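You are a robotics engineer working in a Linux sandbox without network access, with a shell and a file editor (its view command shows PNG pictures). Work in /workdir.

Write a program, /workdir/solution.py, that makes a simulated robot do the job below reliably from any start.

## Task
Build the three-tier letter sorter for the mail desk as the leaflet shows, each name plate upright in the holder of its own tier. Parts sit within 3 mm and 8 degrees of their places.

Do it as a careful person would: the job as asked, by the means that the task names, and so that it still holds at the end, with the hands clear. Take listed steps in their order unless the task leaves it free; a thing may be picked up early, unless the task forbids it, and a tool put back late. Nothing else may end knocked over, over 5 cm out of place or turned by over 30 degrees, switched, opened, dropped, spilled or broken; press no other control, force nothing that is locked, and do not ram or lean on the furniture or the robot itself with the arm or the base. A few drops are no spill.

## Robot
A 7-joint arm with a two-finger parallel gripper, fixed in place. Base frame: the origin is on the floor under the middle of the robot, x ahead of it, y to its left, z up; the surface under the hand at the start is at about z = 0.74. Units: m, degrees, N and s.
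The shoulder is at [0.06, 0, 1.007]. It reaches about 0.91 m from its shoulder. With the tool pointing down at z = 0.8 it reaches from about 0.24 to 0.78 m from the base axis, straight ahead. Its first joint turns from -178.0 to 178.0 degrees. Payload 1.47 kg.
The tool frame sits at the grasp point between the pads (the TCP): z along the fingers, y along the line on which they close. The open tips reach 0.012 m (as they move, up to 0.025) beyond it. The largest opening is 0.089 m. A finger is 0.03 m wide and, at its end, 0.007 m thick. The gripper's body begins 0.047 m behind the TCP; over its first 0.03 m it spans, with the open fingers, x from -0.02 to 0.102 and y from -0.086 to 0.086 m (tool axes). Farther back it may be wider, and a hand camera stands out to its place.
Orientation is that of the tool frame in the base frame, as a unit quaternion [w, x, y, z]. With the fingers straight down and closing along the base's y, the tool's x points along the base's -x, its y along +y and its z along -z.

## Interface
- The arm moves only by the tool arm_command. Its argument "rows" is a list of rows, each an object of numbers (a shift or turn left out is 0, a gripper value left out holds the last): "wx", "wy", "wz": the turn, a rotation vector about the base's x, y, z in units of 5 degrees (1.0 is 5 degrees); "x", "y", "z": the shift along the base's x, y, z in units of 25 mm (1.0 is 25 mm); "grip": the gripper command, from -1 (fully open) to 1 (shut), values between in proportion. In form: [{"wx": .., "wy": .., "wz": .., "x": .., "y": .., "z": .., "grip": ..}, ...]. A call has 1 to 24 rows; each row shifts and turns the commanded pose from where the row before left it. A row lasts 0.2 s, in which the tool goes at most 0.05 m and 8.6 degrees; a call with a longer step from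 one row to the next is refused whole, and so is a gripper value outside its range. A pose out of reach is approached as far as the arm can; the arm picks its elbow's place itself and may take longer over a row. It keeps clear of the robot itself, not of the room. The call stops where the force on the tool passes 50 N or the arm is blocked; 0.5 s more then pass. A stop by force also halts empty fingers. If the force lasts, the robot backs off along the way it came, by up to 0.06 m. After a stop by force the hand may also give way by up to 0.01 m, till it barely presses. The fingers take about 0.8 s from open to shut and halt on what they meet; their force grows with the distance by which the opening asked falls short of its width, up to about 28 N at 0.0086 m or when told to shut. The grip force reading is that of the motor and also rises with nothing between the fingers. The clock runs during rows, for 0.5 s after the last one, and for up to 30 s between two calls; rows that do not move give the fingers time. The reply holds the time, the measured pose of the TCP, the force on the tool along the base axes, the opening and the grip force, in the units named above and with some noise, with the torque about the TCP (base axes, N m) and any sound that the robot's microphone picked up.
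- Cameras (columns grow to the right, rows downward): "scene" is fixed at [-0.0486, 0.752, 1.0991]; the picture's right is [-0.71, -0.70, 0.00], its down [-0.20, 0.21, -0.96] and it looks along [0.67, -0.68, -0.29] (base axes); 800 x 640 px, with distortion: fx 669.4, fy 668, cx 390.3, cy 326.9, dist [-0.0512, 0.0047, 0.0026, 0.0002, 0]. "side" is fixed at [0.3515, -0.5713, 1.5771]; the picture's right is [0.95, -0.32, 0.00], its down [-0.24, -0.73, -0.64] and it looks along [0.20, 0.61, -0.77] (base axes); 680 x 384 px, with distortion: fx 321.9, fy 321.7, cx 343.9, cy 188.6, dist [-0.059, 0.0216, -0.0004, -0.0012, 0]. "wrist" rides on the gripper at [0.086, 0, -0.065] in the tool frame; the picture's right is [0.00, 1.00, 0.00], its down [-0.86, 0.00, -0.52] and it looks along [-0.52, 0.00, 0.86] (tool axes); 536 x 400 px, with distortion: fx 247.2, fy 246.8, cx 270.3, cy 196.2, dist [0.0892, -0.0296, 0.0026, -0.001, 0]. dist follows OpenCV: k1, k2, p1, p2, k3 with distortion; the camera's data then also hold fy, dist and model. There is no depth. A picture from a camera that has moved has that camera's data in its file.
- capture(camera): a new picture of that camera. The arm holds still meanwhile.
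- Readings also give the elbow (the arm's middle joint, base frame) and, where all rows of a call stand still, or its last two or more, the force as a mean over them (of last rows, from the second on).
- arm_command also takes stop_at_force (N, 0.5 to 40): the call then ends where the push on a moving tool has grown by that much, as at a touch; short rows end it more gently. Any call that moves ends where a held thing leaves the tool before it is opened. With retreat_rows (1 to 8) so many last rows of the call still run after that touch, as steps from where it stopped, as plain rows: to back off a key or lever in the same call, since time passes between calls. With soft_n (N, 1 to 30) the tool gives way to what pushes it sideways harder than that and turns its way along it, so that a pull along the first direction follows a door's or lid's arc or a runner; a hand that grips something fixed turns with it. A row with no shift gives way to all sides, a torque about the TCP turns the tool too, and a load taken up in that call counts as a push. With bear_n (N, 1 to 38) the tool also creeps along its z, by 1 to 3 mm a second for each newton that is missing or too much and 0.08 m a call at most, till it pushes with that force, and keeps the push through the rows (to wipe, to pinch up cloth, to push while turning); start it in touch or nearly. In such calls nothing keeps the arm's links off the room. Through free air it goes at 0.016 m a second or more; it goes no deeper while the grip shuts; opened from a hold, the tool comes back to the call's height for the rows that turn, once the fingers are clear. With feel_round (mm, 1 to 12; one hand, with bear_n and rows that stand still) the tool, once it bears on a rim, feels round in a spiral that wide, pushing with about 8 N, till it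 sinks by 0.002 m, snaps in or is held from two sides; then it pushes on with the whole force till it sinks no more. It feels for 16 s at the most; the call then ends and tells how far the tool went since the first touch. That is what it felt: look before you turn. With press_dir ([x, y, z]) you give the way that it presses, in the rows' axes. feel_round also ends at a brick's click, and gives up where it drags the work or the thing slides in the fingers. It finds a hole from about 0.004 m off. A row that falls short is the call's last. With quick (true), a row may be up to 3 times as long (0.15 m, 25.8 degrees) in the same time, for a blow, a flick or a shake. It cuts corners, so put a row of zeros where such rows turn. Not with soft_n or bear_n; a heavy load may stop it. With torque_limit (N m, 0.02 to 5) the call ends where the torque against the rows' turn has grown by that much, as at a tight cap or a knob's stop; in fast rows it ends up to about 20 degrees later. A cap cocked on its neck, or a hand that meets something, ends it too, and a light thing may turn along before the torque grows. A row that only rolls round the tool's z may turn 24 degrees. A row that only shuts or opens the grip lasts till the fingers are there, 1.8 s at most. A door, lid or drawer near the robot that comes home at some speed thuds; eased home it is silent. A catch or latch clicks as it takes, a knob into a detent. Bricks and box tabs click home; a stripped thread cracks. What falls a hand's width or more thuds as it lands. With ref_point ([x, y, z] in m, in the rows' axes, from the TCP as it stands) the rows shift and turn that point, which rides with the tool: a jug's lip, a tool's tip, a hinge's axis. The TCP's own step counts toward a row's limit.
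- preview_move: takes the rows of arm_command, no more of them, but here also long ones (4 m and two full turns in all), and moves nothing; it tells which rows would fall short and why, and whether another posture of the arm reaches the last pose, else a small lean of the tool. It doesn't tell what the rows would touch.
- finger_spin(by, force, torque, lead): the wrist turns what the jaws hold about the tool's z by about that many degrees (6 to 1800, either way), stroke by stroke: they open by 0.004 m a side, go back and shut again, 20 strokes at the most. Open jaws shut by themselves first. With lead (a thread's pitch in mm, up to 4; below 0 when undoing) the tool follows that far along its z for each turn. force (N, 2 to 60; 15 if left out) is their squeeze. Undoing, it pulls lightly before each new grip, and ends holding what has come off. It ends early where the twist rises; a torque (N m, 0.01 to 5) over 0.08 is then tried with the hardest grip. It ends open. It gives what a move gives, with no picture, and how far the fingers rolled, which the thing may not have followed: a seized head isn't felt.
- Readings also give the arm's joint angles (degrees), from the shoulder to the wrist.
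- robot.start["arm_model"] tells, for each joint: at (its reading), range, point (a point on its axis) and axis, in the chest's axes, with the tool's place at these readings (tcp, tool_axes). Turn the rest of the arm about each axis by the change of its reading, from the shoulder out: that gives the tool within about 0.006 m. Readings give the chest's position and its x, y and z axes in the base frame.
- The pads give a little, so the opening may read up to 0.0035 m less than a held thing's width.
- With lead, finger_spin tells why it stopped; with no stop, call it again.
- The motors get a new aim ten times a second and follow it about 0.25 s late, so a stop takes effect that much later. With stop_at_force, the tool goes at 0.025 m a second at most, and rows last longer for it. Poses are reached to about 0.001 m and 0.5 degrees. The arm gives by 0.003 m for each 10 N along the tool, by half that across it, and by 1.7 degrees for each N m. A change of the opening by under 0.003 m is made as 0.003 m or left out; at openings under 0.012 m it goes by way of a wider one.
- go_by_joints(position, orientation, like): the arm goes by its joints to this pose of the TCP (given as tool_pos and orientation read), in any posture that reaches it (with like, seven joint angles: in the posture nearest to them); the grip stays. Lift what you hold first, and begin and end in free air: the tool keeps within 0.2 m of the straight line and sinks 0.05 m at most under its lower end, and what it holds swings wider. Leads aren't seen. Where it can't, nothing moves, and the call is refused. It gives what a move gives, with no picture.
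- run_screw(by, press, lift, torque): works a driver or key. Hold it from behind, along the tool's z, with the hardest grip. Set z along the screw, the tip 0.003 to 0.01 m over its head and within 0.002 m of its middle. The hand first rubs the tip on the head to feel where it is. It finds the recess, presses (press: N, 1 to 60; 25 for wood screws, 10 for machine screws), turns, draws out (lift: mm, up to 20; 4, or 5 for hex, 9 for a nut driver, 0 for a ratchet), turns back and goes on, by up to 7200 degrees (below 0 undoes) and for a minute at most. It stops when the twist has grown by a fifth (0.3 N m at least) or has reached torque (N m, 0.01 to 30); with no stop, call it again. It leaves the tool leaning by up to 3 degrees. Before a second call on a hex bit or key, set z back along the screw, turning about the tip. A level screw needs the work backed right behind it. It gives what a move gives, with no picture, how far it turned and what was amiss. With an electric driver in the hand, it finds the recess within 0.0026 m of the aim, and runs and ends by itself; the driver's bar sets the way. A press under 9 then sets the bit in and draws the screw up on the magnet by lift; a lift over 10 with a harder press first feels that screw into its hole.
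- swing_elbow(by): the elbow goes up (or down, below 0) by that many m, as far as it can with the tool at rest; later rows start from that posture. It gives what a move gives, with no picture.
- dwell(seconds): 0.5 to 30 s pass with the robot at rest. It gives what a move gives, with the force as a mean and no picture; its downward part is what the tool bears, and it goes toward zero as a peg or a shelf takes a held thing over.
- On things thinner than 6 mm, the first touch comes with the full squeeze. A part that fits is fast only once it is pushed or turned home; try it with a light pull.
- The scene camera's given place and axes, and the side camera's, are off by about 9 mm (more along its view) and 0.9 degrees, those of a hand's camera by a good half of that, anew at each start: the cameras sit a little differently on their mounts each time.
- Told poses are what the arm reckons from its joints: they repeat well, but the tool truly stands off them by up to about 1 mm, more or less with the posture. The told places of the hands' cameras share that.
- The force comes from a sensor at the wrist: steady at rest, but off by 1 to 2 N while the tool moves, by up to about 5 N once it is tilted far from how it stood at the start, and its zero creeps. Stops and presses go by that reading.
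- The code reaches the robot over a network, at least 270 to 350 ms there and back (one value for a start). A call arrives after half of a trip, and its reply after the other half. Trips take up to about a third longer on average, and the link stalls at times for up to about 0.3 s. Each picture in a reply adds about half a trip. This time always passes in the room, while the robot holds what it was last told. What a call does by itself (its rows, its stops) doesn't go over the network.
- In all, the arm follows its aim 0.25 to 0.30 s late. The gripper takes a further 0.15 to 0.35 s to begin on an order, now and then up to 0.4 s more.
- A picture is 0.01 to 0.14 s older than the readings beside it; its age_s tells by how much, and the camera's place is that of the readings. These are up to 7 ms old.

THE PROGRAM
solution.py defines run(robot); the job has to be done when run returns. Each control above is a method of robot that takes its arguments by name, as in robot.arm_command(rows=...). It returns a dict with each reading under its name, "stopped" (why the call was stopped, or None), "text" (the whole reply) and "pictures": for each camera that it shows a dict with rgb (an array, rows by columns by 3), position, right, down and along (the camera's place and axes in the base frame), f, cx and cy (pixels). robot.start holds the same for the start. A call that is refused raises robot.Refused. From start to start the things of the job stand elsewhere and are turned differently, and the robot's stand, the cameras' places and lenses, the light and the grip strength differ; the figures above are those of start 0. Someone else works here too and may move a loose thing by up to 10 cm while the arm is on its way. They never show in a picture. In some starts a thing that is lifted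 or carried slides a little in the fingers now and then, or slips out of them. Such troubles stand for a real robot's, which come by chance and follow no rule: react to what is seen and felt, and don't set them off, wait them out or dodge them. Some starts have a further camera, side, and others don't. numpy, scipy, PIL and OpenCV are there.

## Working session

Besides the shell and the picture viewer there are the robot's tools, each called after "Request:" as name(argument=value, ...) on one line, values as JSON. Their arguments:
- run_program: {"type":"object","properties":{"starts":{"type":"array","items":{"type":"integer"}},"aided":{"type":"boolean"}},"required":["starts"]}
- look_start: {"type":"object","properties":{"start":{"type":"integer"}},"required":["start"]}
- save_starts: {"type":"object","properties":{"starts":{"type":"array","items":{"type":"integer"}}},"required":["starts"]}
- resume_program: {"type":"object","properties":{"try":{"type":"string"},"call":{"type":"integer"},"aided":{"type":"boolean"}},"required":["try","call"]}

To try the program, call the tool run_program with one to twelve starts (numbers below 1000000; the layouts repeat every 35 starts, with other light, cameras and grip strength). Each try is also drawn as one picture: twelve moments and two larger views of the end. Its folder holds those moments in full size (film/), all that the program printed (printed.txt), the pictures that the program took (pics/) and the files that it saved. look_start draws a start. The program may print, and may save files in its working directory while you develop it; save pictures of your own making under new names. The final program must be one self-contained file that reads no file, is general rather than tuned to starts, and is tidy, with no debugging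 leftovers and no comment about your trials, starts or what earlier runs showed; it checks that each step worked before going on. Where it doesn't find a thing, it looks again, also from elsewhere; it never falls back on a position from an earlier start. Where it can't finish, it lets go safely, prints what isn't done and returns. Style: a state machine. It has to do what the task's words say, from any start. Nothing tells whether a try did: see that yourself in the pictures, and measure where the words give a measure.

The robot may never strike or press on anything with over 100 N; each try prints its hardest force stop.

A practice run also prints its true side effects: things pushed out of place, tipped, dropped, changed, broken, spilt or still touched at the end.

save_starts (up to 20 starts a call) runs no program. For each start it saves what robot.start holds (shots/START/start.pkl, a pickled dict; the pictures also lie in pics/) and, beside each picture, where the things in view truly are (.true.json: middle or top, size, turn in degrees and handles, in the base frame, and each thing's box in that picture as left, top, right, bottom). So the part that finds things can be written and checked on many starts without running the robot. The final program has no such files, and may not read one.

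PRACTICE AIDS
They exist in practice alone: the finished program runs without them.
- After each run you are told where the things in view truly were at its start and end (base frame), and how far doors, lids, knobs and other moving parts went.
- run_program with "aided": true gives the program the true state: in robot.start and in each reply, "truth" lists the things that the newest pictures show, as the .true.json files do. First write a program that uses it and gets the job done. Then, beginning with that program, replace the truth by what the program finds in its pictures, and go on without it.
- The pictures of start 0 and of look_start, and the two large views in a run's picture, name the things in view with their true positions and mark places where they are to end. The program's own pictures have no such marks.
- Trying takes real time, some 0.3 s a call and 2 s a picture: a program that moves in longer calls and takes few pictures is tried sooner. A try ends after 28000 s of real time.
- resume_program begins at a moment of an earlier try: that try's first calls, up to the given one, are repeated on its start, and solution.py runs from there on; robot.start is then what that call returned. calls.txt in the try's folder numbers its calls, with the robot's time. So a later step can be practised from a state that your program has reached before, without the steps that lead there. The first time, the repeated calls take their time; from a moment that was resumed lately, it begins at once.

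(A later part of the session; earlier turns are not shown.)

```bash
cd /workdir; cat src/g_task.py
```

```text
# ---------------------------------------------------------------- the state machine

class State(Enum):
    SURVEY = auto()
    TAKE_STOCK = auto()
    CALIBRATE = auto()
    CHOOSE = auto()
    INSPECT = auto()
    GRASP = auto()
    AIM = auto()
    INSERT = auto()
    RELEASE = auto()
    VERIFY = auto()
    TICK_OFF = auto()
    PROBE = auto()
    LOST = auto()
    SEARCH = auto()
    SET_DOWN = auto()
    FINISH = auto()
    GIVE_UP = auto()
    DONE = auto()


SURVEY_Z = 1.13
LOWEST_TRAVEL_Z = 0.835
MOST_SETBACKS = 14      # within one step of the leaflet


def aloft(pose):
    """An easy pose of the hand high over the table, near the given one."""
    outward = pose[:2, 3] - SHOULDER[:2]
    x, y = SHOULDER[:2] + unit(outward) * np.clip(np.linalg.norm(outward), 0.3, 0.48)
    return hand_pose((x, y, SURVEY_Z), yaw_of(pose))


def within_reach(pose):
    return 0.15 < np.linalg.norm(pose[:2, 3] - SHOULDER[:2]) < 0.8


def backed_off(pose, distance):
    """The tool pose farther up, on the way along which open fingers slide past a part."""
    return shift(*(distance * square_to(Z, pose[:3, 1]))) @ pose


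def cheapest(options):
    return min(options, key=lambda option: option[0])[1]


class Builder:
    def __init__(self, robot):
        self.arm = Arm(robot)
        self.steps = leaflet_steps()
        self.parts = []
        self.fixtures = Room()
        self.sightings = []     # of the tiers, till the camera is calibrated
        self.part = None        # the one being worked on
        self.grip = None
        self.sought = None      # the part that was last searched for
        self.failed = []        # tool poses that did not work in this step
        self.setbacks = 0
        self.stalls = 0
        self.trouble = ""

    def run(self):
        state = State.SURVEY
        while state is not State.DONE:
            try:
                state = getattr(self, state.name.lower())()
            except Dropped:
                state = State.LOST
            except self.arm.robot.Refused as refusal:
                state = State.DONE if state is State.GIVE_UP else self.fail(f"the robot refused a call ({refusal})")

    def fail(self, trouble):
        self.trouble = trouble
        return State.GIVE_UP

    def setback(self, trouble, remedy):
        self.setbacks += 1
        if self.setbacks > MOST_SETBACKS:
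            return self.fail(trouble)
        print(f"Setback: {trouble}.")
        return remedy

    def look_for(self, part, trouble):
        self.sought = part
        return self.setback(trouble, State.SEARCH)

    # ------------------------------------------------------------ what is known

    @property
    def step(self):
        return next((step for step in self.steps if not step.done), None)

    @property
    def tier(self):
        return self.named(self.step.tier)

    @property
    def seat(self):
        return self.tier.pose @ self.step.seat

    def named(self, name):
        return next(part for part in self.parts if part.name == name)

    def spare(self, name):
        return [part for part in self.parts if part.name == name and not part.placed]

    def lacking(self, name):
        return sum(step.name == name and not step.done for step in self.steps) - len(self.spare(name))

    def room(self, without=None):
        hidden = (without, self.part if self.arm.held else None)
        return self.fixtures.plus(*(part.hull for part in self.parts if part not in hidden))

    def screens(self, without=None):
        return [(part.shape, part.pose) for part in self.parts if part is not without and part.kind is TIERS]

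    def is_seated(self, part):
        too_high = part.hull[:, 2].max() - apply(self.seat, part.shape.hull)[:, 2].max()
        aside = np.linalg.norm((part.pose - self.seat)[:2, 3])
        return aside < 3 * MM and lean_of(part.pose) < 6 and -6 * MM < too_high < 2.5 * MM

    def strain(self, room, pose, opening):
        repeats = sum(gap(pose, other) < 6 * MM and np.linalg.norm(way_between(pose, other)[3:]) < 0.2
                      for other in self.failed)
        return room.strain(pose, opening) + 150 * repeats

    def seatings(self, grip):
        """The tool's pose for each way round that the part may go into its seat."""
        poses = [self.seat @ symmetry @ grip.hold for symmetry in self.part.kind.symmetries]
        return [pose for pose in poses if pose[2, 2] < -0.5]

    def nearest_seating(self):
        return cheapest((np.linalg.norm(way_between(self.arm.pose, pose)), pose) for pose in self.seatings(self.grip))

    def grip_cost(self, room, pose, grip):
        onward = min(self.strain(room, goal, grip.opening) for goal in self.seatings(grip)) if grip.ready else 0
        return grip.cost + self.strain(room, pose @ grip.hold, grip.opening) + onward

    def possible_grips(self):
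        part, kind = self.part, self.part.kind
        if is_upright(part.pose) or kind is TIERS:
            return upright_grips(kind)
        for tier in self.parts:
            if tier.kind is TIERS and kind.righting:
                flat = laid_flat(kind, part.pose, tier.pose[2, 3] + FLOOR_Z)
                inside = (abs(apply(inv(tier.pose), flat[:3, 3])[:2]) < (0.115, 0.08)).all()
                if inside and gap(flat, part.pose) < 3 * MM and part.hull[:, 2].max() < flat[2, 3] + kind.width / 2 + 5 * MM:
                    part.pose = flat
                    return righting_grips(kind) + pinches(part)
        return pinches(part)

    # ------------------------------------------------------------ moving and looking

    def travel(self, goal, opening=None):
        """Straight moves wind the joints up; when that is in the way, they are unwound high over the table."""
        if not self.arm.wound_up and self.fly(goal, opening):
            return True
        self.fly(aloft(self.arm.pose))
        self.arm.straighten(aloft(goal))
        return self.fly(goal, opening)

    def fly(self, goal, opening=None):
        """Takes the hand, and what it holds, to a pose over everything on the way."""
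        start, pace = self.arm.pose, FAST
        hull = hand_shape(round(max(self.arm.opening, opening or 0), 3)).hull
        if self.arm.held:
            hull = np.vstack([hull, apply(inv(self.grip.hold), self.part.shape.hull)])
            pace = STEADY if self.part.kind is TIERS else FAST
        turned = max(abs(wrist_turn(goal) - wrist_turn(start)), np.degrees(np.linalg.norm(way_between(start, goal)[3:])))
        count = int(max(np.linalg.norm(goal[:2, 3] - start[:2, 3]) / (0.8 * pace), turned / min(7, 250 * pace)) + 0.7)
        legs, last = [], start[2, 3]
        if count:
            room, needed = self.room(), []
            path = [blend(start, goal, share) for share in np.linspace(0, 1, count + 1)]
            for pose in path:
                points = apply(pose, hull)
                lift = max(room.intrusion(points, 28 * MM).max() + 20 * MM, LOWEST_TRAVEL_Z - points[:, 2].min(), 0)
                needed.append(pose[2, 3] + lift)
            heights = np.minimum(np.maximum.accumulate(needed), np.maximum.accumulate(needed[::-1])[::-1])
            legs = [(shift(z=height - pose[2, 3]) @ pose, pace) for pose, height in zip(path, heights)]
            last = heights[-1]
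        above = shift(z=np.clip(last - goal[2, 3], 0, 0.04)) @ goal
        return self.arm.move(*legs, (above, pace), (goal, STEADY), (goal, STEADY), opening=opening)

    def view_of(self, point, distance, yaw, pitch):
        """A picture with `point` in its middle, from as nearly that distance and pitch as is safe."""
        room, options = self.room(), []
        for farther, more in itertools.product(np.arange(0, 0.25, 0.04), (0, 15, 30, 45, -15)):
            eye = hand_pose((0, 0, 0), yaw, pitch + more) @ self.arm.camera.mount
            pose = hand_pose(point - eye[:3, 3] - (distance + farther) * eye[:3, 2], yaw, pitch + more)
            options.append((room.strain(shift(z=-0.02) @ pose, FULL_OPENING) + 100 * farther + abs(more) / 3, pose))
        self.travel(cheapest(options), None if self.arm.held else FULL_OPENING)
        return self.look()

    def look(self):
        view = self.arm.look()
        if self.arm.held:
            view.fingers = view.fingers.joined(self.part.shape, inv(self.grip.hold))
        return view

    def refit(self, part, view, screens=()):
        """Measures a standing part anew, near where it was.  False if the picture shows that it is not there."""
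        twists = grid(span(0.006, 0.001), span(0.006, 0.001), rz=(0,) if part.kind is RISERS else span(2, 1))
        errors = spread(2, 2, 0.7, 0.2, 0.2, 2) if lean_of(part.pose) < 3 else spread(2, 2, 2, 1, 1, 1)
        result = locate([view], part.shape, plumb(part.pose), errors, twists, [*self.screens(part), *screens])
        if result.count > 30 and result.support > part.kind.convincing:
            part.pose = result.pose
        return result.count <= 30 or result.support > part.kind.convincing

    def sight_tier(self, part, view):
        """Adds a picture of a tier to those that measure the camera's mounting.  True if it is there."""
        result = locate([view], TRAY, part.pose, FLAT, grid(span(0.008, 0.002), span(0.008, 0.002), span(0.006, 0.003)))
        if result.support > 0.5:
            self.sightings.append((part.name, view, inv(view.pose) @ result.pose))
            self.adjust_camera()
        return result.support > TIERS.convincing

    def adjust_camera(self):
        tiers = [part for part in self.parts if part.kind is TIERS]
        rough = {tier.name: level(tier.pose) for tier in tiers}
        for tier in tiers:
            rough[tier.name][2, 3] = TABLE_Z if tier.placed else BOARD_Z
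        poses = calibrate(self.arm.camera, self.sightings, rough)
        for tier in tiers:
            tier.pose = tier.home = poses[tier.name]

    def stored_parts(self, views, centre):
        """(support, part) for all that looks like a lacking part of the kit."""
        place, finds = (views, centre, 0.27, self.screens()), []
        for name in sorted({step.name for step in self.steps if self.lacking(step.name)}):
            kind = KINDS[name.split()[-1]]
            fits = (find_risers(*place) if kind is RISERS else find_hoops(*place) if kind is HOOPS
                    else find_plates(*place, name.split()[0]))
            finds += [(result.support, Part(name, result.pose, kind.stored, result.pose)) for result in fits]
        return finds

    def add_likeliest(self, finds):
        """Lists as many parts as are lacking, the clearest first, and returns the least support among them."""
        least = 1.0
        for support, part in sorted(finds, key=lambda find: -find[0]):
            if self.lacking(part.name) and within_reach(part.pose) and not self.room().engulfs(part.hull, 2 * MM):
                self.parts.append(part)
                least = support
        return least

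    # ------------------------------------------------------------ getting to know the scene

    def survey(self):
        """Finds the three tiers from high above."""
        self.arm.rise((SURVEY_Z - self.arm.height, FAST))
        stations, found = [(0.5, 0.3), (0.52, 0.06), (0.5, -0.18), (0.38, -0.2), (0.38, 0.35), (0.6, 0.1)], []
        for number, (x, y) in enumerate(stations):
            self.travel(hand_pose((x, y, SURVEY_Z), bearing((x, y)) / 2, 18))
            view = self.look()
            found += [(f"{colour} tier", view, result) for colour, result in find_trays(view, (x, y), 0.25).items()]
            best = {}
            for name, _, result in sorted(found, key=lambda entry: -entry[2].support):
                if all(gap(result.pose, pose) > 0.16 for pose in best.values()):
                    best.setdefault(name, result.pose)
            if number >= 2 and len(best) == 3:
                self.parts = [Part(name, pose, TRAY, pose, placed=name == "black tier") for name, pose in best.items()]
                self.sightings = [(name, view, inv(view.pose) @ result.pose) for name, view, result in found
                                  if gap(result.pose @ shift(x=0.1), best[name] @ shift(x=0.1)) < 0.025]
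                self.adjust_camera()
                self.fixtures = Room().plus_leaflet(max(tier.pose[0, 3] for tier in self.parts) + 0.145,
                                                    best["black tier"][1, 3])
                return State.TAKE_STOCK
        return self.fail("not all three tiers were found")

    def take_stock(self):
        """Finds the small parts on the boards beside the base tier, from more sides while any is lacking."""
        base, known, finds = self.named("black tier"), self.parts, []
        for swings in ((-60, 60), (-15, 105), (-105, 15)):
            self.parts = list(known)
            for tier in (self.named("white tier"), self.named("blue tier")):
                side = np.sign(tier.home[1, 3] - base.home[1, 3])
                centre = tier.home[:3, 3] + (-0.03, 0.05 * side, 0.02)
                views = [self.view_of(centre, 0.3, bearing(centre) + swing * side, 12) for swing in swings]
                if self.sightings and not any([self.sight_tier(tier, view) for view in views]):
                    return self.setback(f"the {tier.name} is not where it was", State.SURVEY)
                finds += self.stored_parts(views, centre)
            if self.add_likeliest(finds) > 0.64 and not any(self.lacking(step.name) for step in self.steps):
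                break
        if not self.spare(self.step.name):
            return self.fail(f"no {self.step.name} was found")
        return State.CALIBRATE if self.sightings else State.CHOOSE

    def calibrate(self):
        """Close pictures from opposite sides tell where the camera sits on the hand."""
        base = self.named("black tier")
        for yaw in (90, -90):
            if not self.sight_tier(base, self.view_of(base.pose[:3, 3] + 0.02 * Z, 0.19, yaw, 0)):
                return self.setback("the black tier is not where it was", State.SURVEY)
        self.sightings = []
        return State.CHOOSE

    # ------------------------------------------------------------ one step of the leaflet

    def choose(self):
        """Picks the part for the next step; those round the next tier go first, to clear the way to it."""
        if self.step is None:
            return State.FINISH
        if not self.spare(self.step.name):
            return self.setback(f"no {self.step.name} is known", State.TAKE_STOCK)
        next_tier = self.named("blue tier" if self.step.tier == "black tier" else "white tier")
        self.part = cheapest((np.linalg.norm(part.pose[:2, 3] - SHOULDER[:2]) + (gap(part.pose, next_tier.pose) > 0.3), part)
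                             for part in self.spare(self.step.name))
        return State.INSPECT

    def inspect(self):
        """Plans a grip that also suits the seat, and measures the part from right above it."""
        part, room = self.part, self.room(without=self.part)
        part.pose, grips = plumb(part.pose), self.possible_grips()
        if not grips:
            return self.look_for(part, f"the {part.name} offers no grip")
        self.grip = cheapest((self.grip_cost(room, part.pose, grip), grip) for grip in grips)
        before, just_found, self.sought = part.pose, self.sought is part, None
        if not self.travel(backed_off(part.pose @ self.grip.hold, 0.05), self.grip.opening):
            self.failed.append(part.pose @ self.grip.hold)
            return self.setback(f"the hand did not get over the {part.name}", State.INSPECT)
        if self.grip.ready and not self.grip.grounded and not self.refit(part, self.look()) and not just_found:
            return self.look_for(part, f"the {part.name} is not where it was")
        if gap(part.pose, before) > 6 * MM:
            return self.setback(f"the {part.name} stands a little aside", State.INSPECT)
        return State.GRASP

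    def reach_round(self):
        """Brings the open fingers round the part; the floor under a fallen one is found by touch."""
        arm, part, grip = self.arm, self.part, self.grip
        goal = part.pose @ grip.hold
        if not grip.grounded:
            return arm.move((backed_off(goal, 0.04), STEADY), (goal, 5 * MM), touch=8)
        if not arm.move((backed_off(goal, 0.012), 5 * MM), (backed_off(goal, -0.008), CREEP / 2), touch=4):
            raised = apply(arm.pose, fingertips(arm.opening))[:, 2].min() - part.hull[:, 2].min()
            if raised > 2 * MM + 0.15 * part.kind.width:
                return False
            part.pose = shift(z=raised) @ part.pose
        return arm.move((part.pose @ grip.hold, CREEP), (part.pose @ grip.hold, CREEP))

    def grasp(self):
        arm, part, grip = self.arm, self.part, self.grip
        part.pose = plumb(part.pose)
        reached = self.reach_round()
        if reached:
            arm.align(part.pose @ grip.hold, 0.03, 1 * MM)
        if not (reached and arm.shut(grip.width)):
            self.failed.append(part.pose @ grip.hold)
            self.let_go()
            return self.look_for(part, f"the fingers did not get hold of the {part.name}")
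        left_by_the_pads = (1, 0, 1, 0, 1, 0)
        grip.hold = grip.hold @ twist(untwist(inv(part.pose @ grip.hold) @ arm.pose) * left_by_the_pads)
        if part.shape is not part.kind.shape:
            self.fixtures = self.fixtures.plus(part.hull[part.hull[:, 2] < BOARD_Z + 18.5 * MM])
        part.shape, self.stalls = part.kind.shape, 0
        arm.rise((4 * MM, SLOW), (25 * MM, 2 * SLOW))
        return State.AIM if grip.ready else State.SET_DOWN

    def measure_hold(self, view):
        """Finds out how the part sits in the fingers, in which it may have sagged or slid down."""
        part, kind, grip = self.part, self.part.kind, self.grip
        sags = grid(y=span(0.001, 0.0005), ry=span(3, 0.5) if kind is TIERS else (0,),
                    rx=span(6, 0.5) if kind in (TIERS, HOOPS) else (0,))
        slides = np.outer(np.arange(-3, 15) * MM if kind in (TIERS, RISERS) else (0,), np.r_[-view.tool[2, :3], 0, 0, 0])
        result = locate([view], part.shape, view.tool @ inv(grip.hold), kind.play * (2 if grip.grounded else 1),
                        (sags + slides[:, None]).reshape(-1, 6), frame=grip.hold)
        grip.hold, part.pose = inv(result.pose) @ view.tool, result.pose

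    def aim(self):
        """Brings the part over its seat, and measures both it and the seat in one picture."""
        part, kind, tier, room = self.part, self.part.kind, self.tier, self.room()
        goal = cheapest((self.strain(room, pose, self.grip.opening), pose) for pose in self.seatings(self.grip))
        inward = (0.08 if kind is TIERS else 0 if self.grip.grounded else 0.03) * square_to((tier.pose - goal)[:3, 3], Z)
        if not self.travel(shift(*(inward + (kind.depth + 0.022) * Z)) @ goal):
            self.failed.append(goal)
            return self.stall(f"the {part.name} did not get over its seat")
        view = self.arm.look()
        self.measure_hold(view)
        if not self.refit(tier, view, [(part.shape, part.pose)]):
            return self.look_for(tier, f"the {tier.name} is not where it was")
        return State.INSERT

    def stall(self, trouble):
        self.stalls += 1
        return self.setback(trouble, State.AIM if self.stalls < 4 else State.SET_DOWN)

    def insert(self):
        """Wobbles the part over the chamfer of its seat and pushes it down till it stops.

        A part that has slid in the fingers stops too high; it is home if it stops there twice.
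        """
        arm, kind, push, goal = self.arm, self.part.kind, self.step.push, self.nearest_seating()
        entry = shift(z=kind.depth + 2 * MM) @ goal
        arm.move((shift(z=0.013) @ entry, 2 * SLOW))
        if not arm.move((entry, kind.pace), (entry, kind.pace), touch=0.7 * push):
            return State.PROBE
        bottom, unloaded, stop = goal[2, 3], arm.force, 0.0
        guided = bottom + kind.depth - kind.chamfer
        for radius in (0.8 * MM, 0.8 * MM, 1.2 * MM, 1.6 * MM):
            if not stop:
                arm.align(entry, kind.lever, 0.7 * MM)
            arm.wobble(min(max(arm.height - guided + 2 * MM, 3 * MM), arm.height - bottom), radius, touch=push)
            if arm.height < guided - MM:
                spare_force = 0.7 * push - max(0, (arm.force - unloaded)[2])
                if spare_force > 1:
                    arm.rise((bottom - 0.01 - arm.height, kind.pace), touch=spare_force)
                if arm.height < bottom - 3 * MM:
                    break
                if arm.height < bottom + 2 * MM or abs(arm.height - stop) < 0.5 * MM:
                    return State.RELEASE
                stop = arm.height
            load = arm.force - unloaded
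            entry = shift(*(0.7 * MM * unit(load * (1, 1, 0)) * (np.linalg.norm(load[:2]) > 0.8))) @ entry
            entry[2, 3] = arm.height + (2.5 + 0.3 * max(0, load[2])) * MM
            arm.move((shift(z=entry[2, 3] - arm.height) @ arm.pose if stop else entry, SLOW))
        return State.PROBE

    def let_go(self):
        self.arm.open(self.grip.opening)
        self.arm.move((backed_off(self.arm.pose, 0.05), STEADY), (backed_off(self.arm.pose, 0.05), STEADY))

    def release(self):
        self.part.pose = self.arm.pose @ inv(self.grip.hold)
        self.let_go()
        return State.VERIFY

    def verify(self):
        part = self.part
        result = fit_in_seat([self.look()], part.kind, self.seat, self.screens(part))
        part.pose = result.pose
        if result.support < part.kind.convincing or not self.is_seated(part):
            return self.look_for(part, f"the {part.name} is not seen to be in its seat")
        return State.TICK_OFF

    def tick_off(self):
        part, step, tier = self.part, self.step, self.tier
        if part.kind is TIERS:
            part.pose = self.seat
        else:
            tier.shape = tier.shape.joined(part.shape, step.seat)
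            self.parts.remove(part)
        part.placed = step.done = True
        self.failed, self.setbacks = [], 0
        return State.CHOOSE

    # ------------------------------------------------------------ putting things right

    def probe(self):
        """Touches the part down beside its seat, which tells how far it has slid in the fingers."""
        arm, grip, kind = self.arm, self.grip, self.part.kind
        beside = shift(*(7 * MM * self.tier.pose[:3, 0] + kind.depth * Z)) @ self.nearest_seating()
        arm.rise((beside[2, 3] + 0.018 - arm.height, SLOW))
        arm.move((shift(z=0.018) @ beside, SLOW))
        if not arm.move((shift(z=-0.01) @ beside, kind.pace), touch=0.7 * self.step.push):
            grip.hold = inv(shift(z=beside[2, 3] - arm.height) @ arm.pose @ inv(grip.hold)) @ arm.pose
        arm.rise((0.02, 2 * SLOW))
        return self.stall(f"the {self.part.name} did not go in as expected")

    def lost(self):
        part = self.part
        part.pose = self.arm.pose @ inv(self.grip.hold)
        self.let_go()
        return self.look_for(part, f"the {part.name} has slipped out of the fingers")

    def search(self):
        """Looks from three sides for a part that has fallen or been moved, in ever wider rings."""
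        part, kind = self.sought, self.sought.kind
        stack = [other for other in self.parts if part.placed and other.placed]
        others = [other for other in self.parts if other not in (part, self.part, *stack)]
        rings = [(0, 0), (0, 0)] + [(radius, angle) for radius in (0.12, 0.24) for angle in range(0, 360, 60)]
        for number, (radius, angle) in enumerate(rings):
            centre = apply(shift(*part.pose[:3, 3]) @ turn(z=angle), radius * X)
            centre[2] = min(centre[2], centre[2] + self.room(without=part).intrusion(centre[None], 0.04)[0])
            swings, pitch = ((-110, 0, 110), 12) if number != 1 else ((-70, 20, 70), -5)
            views = [self.view_of(centre, 0.33 if kind is TIERS else 0.26, bearing(centre) + swing, pitch) for swing in swings]
            if not stack and gap(self.tier.pose, shift(*centre)) < 0.16:
                self.follow_stack(views)
            room = self.fixtures.plus_boards(views).plus(*(other.hull for other in others))
            seats = [seat for seat in (part.home, self.seat) if not stack and np.linalg.norm((seat[:3, 3] - centre)[:2]) < 0.07]
            pose = find_loose(views, part, centre, 0.07, room, others, seats)
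            if pose is not None and within_reach(pose):
                self.fixtures = self.fixtures.plus_boards(views)
                return self.take_up_again(part, pose, stack)
        if kind is TIERS:
            return self.fail(f"the {part.name} was not found again")
        self.parts.remove(part)
        return self.setback(f"the {part.name} was not found again", State.CHOOSE)

    def follow_stack(self, views):
        """What falls or is fumbled for in a tier may nudge the stack."""
        twists = grid(span(0.012, 0.0015), span(0.012, 0.0015), rz=span(3, 1.5))
        result = locate(views, self.tier.shape, self.tier.pose, spread(3, 3, 0.3, 0.05, 0.05, 2), twists, self.screens(self.tier))
        if result.support > 0.6:
            self.move_stack(result.pose)

    def move_stack(self, pose):
        """Notes where the stack's top tier now stands."""
        motion = plumb(pose) @ inv(self.tier.pose)
        for part in self.parts:
            if part.placed:
                part.pose = motion @ part.pose

    def take_up_again(self, part, pose, stack):
        if stack:
            self.move_stack(pose)
            return State.AIM if self.arm.held else State.CHOOSE
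        at_home = gap(pose, part.home) < 4 * MM and is_upright(pose)
        part.pose, part.shape = pose, part.kind.stored if at_home else part.kind.shape
        return State.TICK_OFF if self.is_seated(part) else State.INSPECT

    def put_down(self):
        """Leaves the held part where it lies safely and can be taken afresh."""
        arm, part, grip, room = self.arm, self.part, self.grip, self.room()
        if part.kind is TIERS:
            options = [(0, part.home @ grip.hold)]
        elif part.kind is HOOPS:
            options = [(self.strain(room, pose, grip.opening)
                        + 3000 * max(0, room.intrusion(apply(pose @ inv(grip.hold), HOOP.hull), 4 * MM).max()), pose)
                       for pose in hanging_places(grip.hold, self.tier)]
        else:
            floor = self.tier.pose[2, 3] + FLOOR_Z
            options = [(self.strain(room, pose, grip.opening)
                        + min(self.grip_cost(room, laid_flat(part.kind, pose @ inv(grip.hold), floor), righting)
                              for righting in righting_grips(part.kind)), pose)
                       for pose in floor_places(part, grip.hold, self.tier)]
        goal = cheapest(options)
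        if not self.travel(shift(z=0.03) @ goal):
            self.failed.append(goal)
            return False
        arm.move((shift(z=0.012) @ goal, 5 * MM), (shift(z=-0.015) @ goal, 2 * CREEP), touch=5)
        part.pose = arm.pose @ inv(grip.hold)
        arm.rise((0.5 * MM, CREEP))
        self.let_go()
        return True

    def set_down(self):
        if not self.put_down():
            return self.setback(f"the {self.part.name} did not get to a resting place", State.SET_DOWN)
        self.arm.wait(6 if self.part.kind is HOOPS else 1)
        return self.look_for(self.part, f"the {self.part.name} has to be taken afresh")

    # ------------------------------------------------------------ the end

    def finish(self):
        """Lifts the hand clear and takes a last look at the top tier with its plate and hoops."""
        top = self.named("white tier")
        stands = self.refit(top, self.view_of(top.pose[:3, 3] + 0.03 * Z, 0.3, bearing(top.pose[:3, 3]), 25))
        self.fly(aloft(self.arm.pose))
        print("The letter sorter is built." if stands else "All steps are done, but the sorter is not where it was built.")
        return State.DONE

    def give_up(self):
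        print(f"Stopped: {self.trouble}. Not done: {'; '.join(str(step) for step in self.steps if not step.done)}.")
        with contextlib.suppress(Dropped):
            if self.arm.held and not self.put_down():
                self.arm.rise((TABLE_Z - self.arm.height, SLOW), touch=5)
                self.let_go()
        self.fly(aloft(self.arm.pose))
        return State.DONE


def run(robot):
    Builder(robot).run()
```

```bash
cd /workdir; cat src/a_head.py src/b_shapes.py
```

```text
"""Builds the three-tier letter sorter in the leaflet's order.

Every part is found by matching its edge model to pictures of the wrist camera.  A state
machine takes the parts one by one: look, grasp, carry, aim, insert, verify.
Lengths are in metres, angles in degrees and poses are 4x4 matrices in the base frame.
"""
import contextlib
import copy
import functools
import itertools
from dataclasses import dataclass
from enum import Enum, auto

import cv2
import numpy as np
from scipy.spatial.transform import Rotation

MM = 0.001
TABLE_Z = 0.74
BOARD_Z = TABLE_Z + 8 * MM
X, Y, Z = np.eye(3)


# ---------------------------------------------------------------- poses

def twist(vector):
    """Pose(s) from a shift and a rotation vector in radians."""
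    vector = np.asarray(vector, float)
    result = np.zeros(vector.shape[:-1] + (4, 4))
    result[..., :3, :3] = Rotation.from_rotvec(vector[..., 3:]).as_matrix()
    result[..., :3, 3] = vector[..., :3]
    result[..., 3, 3] = 1
    return result


def untwist(pose):
    return np.r_[pose[:3, 3], Rotation.from_matrix(pose[:3, :3]).as_rotvec()]


def shift(x=0.0, y=0.0, z=0.0):
    return twist([x, y, z, 0, 0, 0])


def turn(x=0.0, y=0.0, z=0.0):
    return twist(np.r_[0, 0, 0, np.radians([x, y, z])])


def inv(pose):
    return np.linalg.inv(pose)


def apply(pose, points):
    return np.asarray(points) @ pose[:3, :3].T + pose[:3, 3]


def unit(vectors):
    return vectors / np.maximum(np.linalg.norm(vectors, axis=-1, keepdims=True), 1e-12)


def gap(pose, other):
    return np.linalg.norm(pose[:3, 3] - other[:3, 3])


def wrap(angle):
    return (angle + 180) % 360 - 180


def heading(vector):
    return np.degrees(np.arctan2(vector[1], vector[0]))


def yaw_of(pose):
    """Heading of a pose's x axis, read from its y axis so that a pitch does not matter."""
    return wrap(heading(pose[:3, 1]) + (-90 if pose[2, 2] > 0 else 90))


def lean_of(pose):
    """Angle between a pose's z axis and the vertical."""
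    return np.degrees(np.arccos(min(1.0, abs(pose[2, 2]))))


def is_upright(pose):
    return pose[2, 2] > 0.9


def level(pose):
    return shift(*pose[:3, 3]) @ turn(z=yaw_of(pose))


def plumb(pose):
    """The pose made exactly level if it is nearly so."""
    return level(pose) if is_upright(pose) and lean_of(pose) < 3 else pose


def square_to(vector, axis):
    """The direction nearest to `vector` that stands at right angles to `axis`."""
    return unit(vector - (vector @ axis) * axis)


def frame_at(origin, y, z):
    """The frame with that y axis whose z axis lies nearest to `z`."""
    pose, x = shift(*origin), unit(np.cross(y, z))
    pose[:3, :3] = np.c_[x, unit(y), np.cross(x, unit(y))]
    return pose


def hand_pose(position, yaw, pitch=0.0):
    """Fingers down, the camera toward `yaw`, the tips swung that way by `pitch`."""
    return shift(*position) @ turn(z=yaw) @ turn(x=180) @ turn(y=pitch)


def span(reach, step):
    count = int(round(reach / step))
    return np.arange(-count, count + 1) * step


def grid(x=(0,), y=(0,), z=(0,), rx=(0,), ry=(0,), rz=(0,)):
    """All combinations of the given shifts and turns, as twist vectors."""
    axes = [x, y, z, np.radians(rx), np.radians(ry), np.radians(rz)]
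    return np.stack(np.meshgrid(*axes, indexing="ij"), -1).reshape(-1, 6).astype(float)


def spread(x, y, z, rx, ry, rz):
    """Expected errors of a pose, given in millimetres and degrees."""
    return np.r_[np.array([x, y, z]) * MM, np.radians([rx, ry, rz])]


# ---------------------------------------------------------------- shapes

class Shape:
    """Sharp edges, round rods and convex solids of a thing.  It is built in millimetres."""
    FACES = 14

    def __init__(self, step, grain=3):
        self.step, self.grain = step, grain
        self.points, self.tangents = np.zeros((0, 3)), np.zeros((0, 3))
        self.rod_points, self.rod_tangents = np.zeros((0, 3)), np.zeros((0, 3))
        self.rod_radii = np.zeros(0)
        self.solids = np.zeros((0, self.FACES, 4))
        self.hull = np.zeros((0, 3))

    def _along(self, start, end, step):
        start, end = np.array(start, float), np.array(end, float)
        count = max(1, int(round(np.linalg.norm(end - start) / (step or self.step))))
        share = (np.arange(count)[:, None] + 0.5) / count
        return (start + share * (end - start)) * MM, np.tile(unit(end - start), (count, 1))

    def _edge(self, points, tangents):
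        self.points = np.vstack([self.points, points])
        self.tangents = np.vstack([self.tangents, tangents])

    def line(self, start, end, step=None):
        self._edge(*self._along(start, end, step))

    def ring(self, centre, radius, count):
        angle = (np.arange(count) + 0.5) * 2 * np.pi / count
        outward = np.c_[np.cos(angle), np.sin(angle), np.zeros(count)]
        self._edge((centre + radius * outward) * MM, np.cross([0, 0, 1], outward))

    def _solid(self, normals, offsets):
        planes = np.c_[normals, np.asarray(offsets) * MM]
        planes = planes[np.minimum(np.arange(self.FACES), len(planes) - 1)]
        self.solids = np.concatenate([self.solids, planes[None]])

    def block(self, corner, opposite, cut=None):
        """A box, optionally cut by a plane given as (outward normal, point)."""
        low, high = np.minimum(corner, opposite), np.maximum(corner, opposite)
        normals, offsets = np.vstack([np.eye(3), -np.eye(3)]), np.r_[high, -low]
        points = grid(*(np.linspace(a, b, int((b - a) // self.grain) + 2) for a, b in zip(low, high)))[:, :3]
        if cut:
            normal = unit(np.array(cut[0], float))
            normals, offsets = np.vstack([normals, normal]), np.r_[offsets, normal @ cut[1]]
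            points = points[points @ normal <= offsets[-1] + 1e-6]
        self._solid(normals, offsets)
        self.hull = np.vstack([self.hull, points * MM])

    def rod(self, start, end, radius, step=None):
        points, tangents = self._along(start, end, step)
        self.rod_points = np.vstack([self.rod_points, points])
        self.rod_tangents = np.vstack([self.rod_tangents, tangents])
        self.rod_radii = np.r_[self.rod_radii, np.full(len(points), radius * MM)]
        axis = tangents[0]
        across = unit(np.cross(axis, np.eye(3)[np.argmin(abs(axis))]))
        angle = np.arange(12)[:, None] * np.pi / 6
        sides = np.cos(angle) * across + np.sin(angle) * np.cross(axis, across)
        self._solid(np.vstack([sides, axis, -axis]),
                    np.r_[sides @ start + 0.96 * radius, axis @ end, -axis @ start])
        stations = np.linspace(start, end, int(np.linalg.norm(np.subtract(end, start)) // self.grain) + 2)
        rings = np.vstack([radius * sides, radius / 2 * sides[::2]])
        self.hull = np.vstack([self.hull, (stations[:, None] + rings).reshape(-1, 3) * MM])

    def joined(self, other, pose):
        """A new shape: this one together with another that stands at `pose`."""
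        both, axes = Shape(self.step), pose[:3, :3].T
        for name in ("points", "rod_points", "hull"):
            setattr(both, name, np.vstack([getattr(self, name), apply(pose, getattr(other, name))]))
        for name in ("tangents", "rod_tangents"):
            setattr(both, name, np.vstack([getattr(self, name), getattr(other, name) @ axes]))
        both.rod_radii = np.r_[self.rod_radii, other.rod_radii]
        normals = other.solids[..., :3] @ axes
        both.solids = np.concatenate([self.solids, np.dstack([normals, other.solids[..., 3] + normals @ pose[:3, 3]])])
        return both

    def gleaming(self):
        """How it looks when it lies down: polished rods mirror the ground but for a bright band."""
        shape = copy.copy(self)
        shape.rod_radii = 0.72 * self.rod_radii
        shape.solids = self.solids[:0]
        return shape

    def sketch(self, count):
        """A few marks for rough matching: point, direction, offset from a rod's axis, and weight."""
        rows = np.vstack([np.c_[self.points, self.tangents, np.zeros(len(self.points))]]
                         + [np.c_[self.rod_points, self.rod_tangents, side * self.rod_radii] for side in (1, -1)])
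        return np.c_[rows[np.linspace(0, len(rows) - 1, count).astype(int)], np.ones(count)]

    def outline(self, eye):
        """Points and directions of all edges and rod contours, as seen from `eye`."""
        sight = eye - self.rod_points
        sight -= (sight * self.rod_tangents).sum(1, keepdims=True) * self.rod_tangents
        sine = np.minimum(self.rod_radii / np.maximum(np.linalg.norm(sight, axis=1), 1e-9), 1)[:, None]
        centre = self.rod_points + unit(sight) * sine * self.rod_radii[:, None]
        aside = unit(np.cross(sight, self.rod_tangents)) * np.sqrt(1 - sine ** 2) * self.rod_radii[:, None]
        return (np.vstack([self.points, centre + aside, centre - aside]),
                np.vstack([self.tangents, self.rod_tangents, self.rod_tangents]))

    def hides(self, eye, points):
        """Which of the points lie behind or within this shape."""
        room = self.solids[..., 3] - 0.2 * MM - self.solids[..., :3] @ eye
        rate = ((points - eye) @ self.solids[..., :3].reshape(-1, 3).T).reshape(len(points), *room.shape)
        crossing = room / np.where(rate == 0, 1e-12, rate)
        enter = np.where(rate < 0, crossing, 0).max(2, initial=0)
        leave = np.where(rate >= 0, crossing, 1).min(2, initial=1)
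        return (enter < leave).any(1)


FLOOR_Z = 4 * MM
BOSSES = [(x, y) for x in (85, -85) for y in (94, -94)]


def tray_shape():
    """Origin under the middle of the floor; the name plate's holder lies toward -x."""
    shape = Shape(step=8)
    for side in (1, -1):
        for y in (86 * side, 83 * side):
            shape.line((-100, y, 40), (120, y, 40))
            shape.line((-120, y, 14), (-100, y, 40))
        shape.line((-120, 86 * side, 0), (120, 86 * side, 0), 16)
        shape.line((-117, 83 * side, 4.3), (117, 83 * side, 4.3), 16)
        shape.line((120, 86 * side, 0), (120, 86 * side, 40))
        shape.line((-120, 86 * side, 0), (-120, 86 * side, 14))
        shape.line((-130.4, 34 * side, 13), (-120, 34 * side, 13), 4)
        shape.line((-130.4, 34 * side, 0), (-130.4, 34 * side, 13), 4)
        shape.line((-127, 30.6 * side, 12.6), (-123.4, 30.6 * side, 12.6), 2)
        shape.block((-120, 83 * side, 0), (120, 86 * side, 40), cut=((-26, 0, 20), (-100, 0, 40)))
    for x, z, step in ((120, 40, 8), (117, 40, 8), (120, 0, 16), (117, 4.3, 16),
                       (-120, 14, 8), (-117, 14, 8), (-120, 0, 8), (-117, 4.3, 16)):
        shape.line((x, -85, z), (x, 85, z), step)
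    for x, z in ((-130.4, 0), (-130.4, 13), (-127.1, 12.6), (-123.3, 12.6)):
        shape.line((x, -31, z), (x, 31, z), 5)
    for x, y in BOSSES:
        shape.ring((x, y, 39.8), 9.5, 16)
        shape.ring((x, y, 39.2), 4.0, 12)
        shape.rod((x, y, 0), (x, y, 39), 9.5)
    shape.block((-120, -86, 0), (120, 86, 4))
    shape.block((117, -86, 0), (120, 86, 40))
    shape.block((-120, -86, 0), (-117, 86, 14))
    shape.block((-130.4, -34, 0), (-120, 34, 12.6))
    return shape


def tray_sketch():
    """The rim and the floor's border."""
    shape = Shape(step=16)
    for side in (1, -1):
        shape.line((-100, 84.5 * side, 40), (120, 84.5 * side, 40))
        shape.line((-120, 84.5 * side, 14), (-100, 84.5 * side, 40))
        shape.line((-118, 84.5 * side, 2), (118, 84.5 * side, 2), 40)
    for x, z, step in ((118.5, 40, 16), (-118.5, 14, 16), (118.5, 2, 40)):
        shape.line((x, -85, z), (x, 85, z), step)
    return shape.sketch(len(shape.points))


def add_sleeve(shape, x, top):
    """The wooden sleeve in which a pin stands on the kit's board."""
    shape.rod((x, 0, top - 18), (x, 0, top), 9.5)
    shape.ring((x, 0, top - 18), 9.5, 16)
    shape.ring((x, 0, top), 9.5, 16)


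def riser_shape(sleeved=False):
    """Origin in the middle, z along the pins."""
    shape = Shape(step=4)
    shape.rod((0, 0, -20), (0, 0, 20), 7.5)
    for end in (1, -1):
        shape.rod((0, 0, 20 * end), (0, 0, 34 * end), 4)
        shape.ring((0, 0, 20 * end), 7.5, 20)
        shape.ring((0, 0, 20 * end), 4, 10)
        shape.ring((0, 0, 34 * end), 4, 12)
        shape.ring((0, 0, 36 * end), 2.5, 8)
    if sleeved:
        add_sleeve(shape, 0, -20)
    return shape


def lying_riser_shape():
    """The bright band along a riser that lies down, and its shoulders and ends."""
    shape = Shape(step=4)
    shape.rod((0, 0, -20), (0, 0, 20), 5.4)
    for end in (1, -1):
        shape.rod((0, 0, 20 * end), (0, 0, 35 * end), 2.9)
        shape.ring((0, 0, 20 * end), 6.5, 12)
        shape.ring((0, 0, 35.5 * end), 2.8, 8)
    return shape


def riser_sketch():
    """Marks of negative weight ask for an edge across the riser, or for none along it."""
    marks = ([(z, 5.4, 1) for z in (3.3, 10, 16.7)] + [(z, 2.9, 1) for z in (23.3, 28, 32.7)]
             + [(36, 0, -1), (20, 4.5, -1), (28, 6.5, -1), (42, 3, -1)])
    return np.array([(0, 0, end * z * MM, 0, 0, 1, side * offset * MM, weight)
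                     for z, offset, weight in marks for end in (1, -1) for side in (1, -1)])


def add_leg(shape, x, sleeved):
    shape.rod((x, 0, 20), (x, 0, 39), 4)
    shape.rod((x, 0, 16), (x, 0, 20), 7.5)
    shape.rod((x, 0, 0), (x, 0, 16), 4)
    shape.ring((x, 0, 20), 7.5, 20)
    shape.ring((x, 0, 16), 7.5, 12)
    if sleeved:
        add_sleeve(shape, x, 16)
    return shape


def hoop_shape(sleeved=False):
    """Origin midway between the tips of the legs, x along the bar."""
    shape = Shape(step=5)
    shape.rod((-65, 0, 59), (65, 0, 59), 4, 8)
    for side in (1, -1):
        bend = [(side * (65 + 20 * np.sin(a)), 0, 39 + 20 * np.cos(a)) for a in np.linspace(0, np.pi / 2, 7)]
        for start, end in zip(bend, bend[1:]):
            shape.rod(start, end, 4)
        add_leg(shape, 85 * side, sleeved)
    return shape


def plate_shape(exposed_from=-15):
    """Origin in the middle, x along the lettering and z up it."""
    shape = Shape(step=4)
    for a in (1, -1):
        for z in (15, -15) if exposed_from == -15 else (15,):
            shape.line((-30, 1.5 * a, z), (30, 1.5 * a, z))
            shape.line((30 * a, -0.9, z), (30 * a, 0.9, z), 0.45)
        for b in (1, -1):
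            shape.line((30 * a, 1.5 * b, exposed_from), (30 * a, 1.5 * b, 15), 3)
    shape.block((-30, -1.5, -15), (30, 1.5, 15))
    return shape


def tip_reach(opening):
    """How far the fingertips stand out beyond the TCP; the fingers swing on 55 mm links."""
    return np.sqrt((55 * MM) ** 2 - (opening / 2 - 9 * MM) ** 2) - 30 * MM


@functools.lru_cache(maxsize=None)
def hand_shape(opening, with_body=True):
    """The gripper in the tool frame."""
    shape = Shape(step=8, grain=12)
    tip, inner = tip_reach(opening) / MM, opening / 2 / MM
    for side in (1, -1):
        shape.block((-16, side * (inner - 0.5), tip + 0.8), (16, side * (inner + 8), tip - 22))
        shape.block((-16, side * (inner - 0.5), tip - 18), (16, side * (inner + 15), tip - 42))
        shape.block((-19, side * (inner + 3), tip - 38), (19, side * (inner + 27), tip - 55))
        shape.block((-19, side * (inner + 3), tip - 50), (19, side * (inner + 42), tip - 75))
    if with_body:
        shape.block((-24, -55, -47), (24, 55, -75))
        shape.block((-36, -55, -75), (36, 55, -110))
        shape.block((-45, -50, -110), (45, 50, -200))
        shape.block((24, -25, -47), (102, 25, -90))
        shape.block((-36, -18, -73), (-58, 18, -110))
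    return shape


def fingertips(opening):
    """Points all over the ends of the fingers, in the tool frame."""
    inner = opening / 2
    return grid(span(15 * MM, 3 * MM), np.outer((1, -1), inner + np.array([0, 3.5, 7]) * MM).ravel(),
                (tip_reach(opening),))[:, :3]


TRAY, RISER, HOOP, PLATE = tray_shape(), riser_shape(), hoop_shape(), plate_shape()
STORED_RISER, STORED_HOOP = riser_shape(sleeved=True), hoop_shape(sleeved=True)
STORED_LEG = add_leg(Shape(step=5), 0, sleeved=True)
STANDING_PLATE = plate_shape(exposed_from=-4)
```

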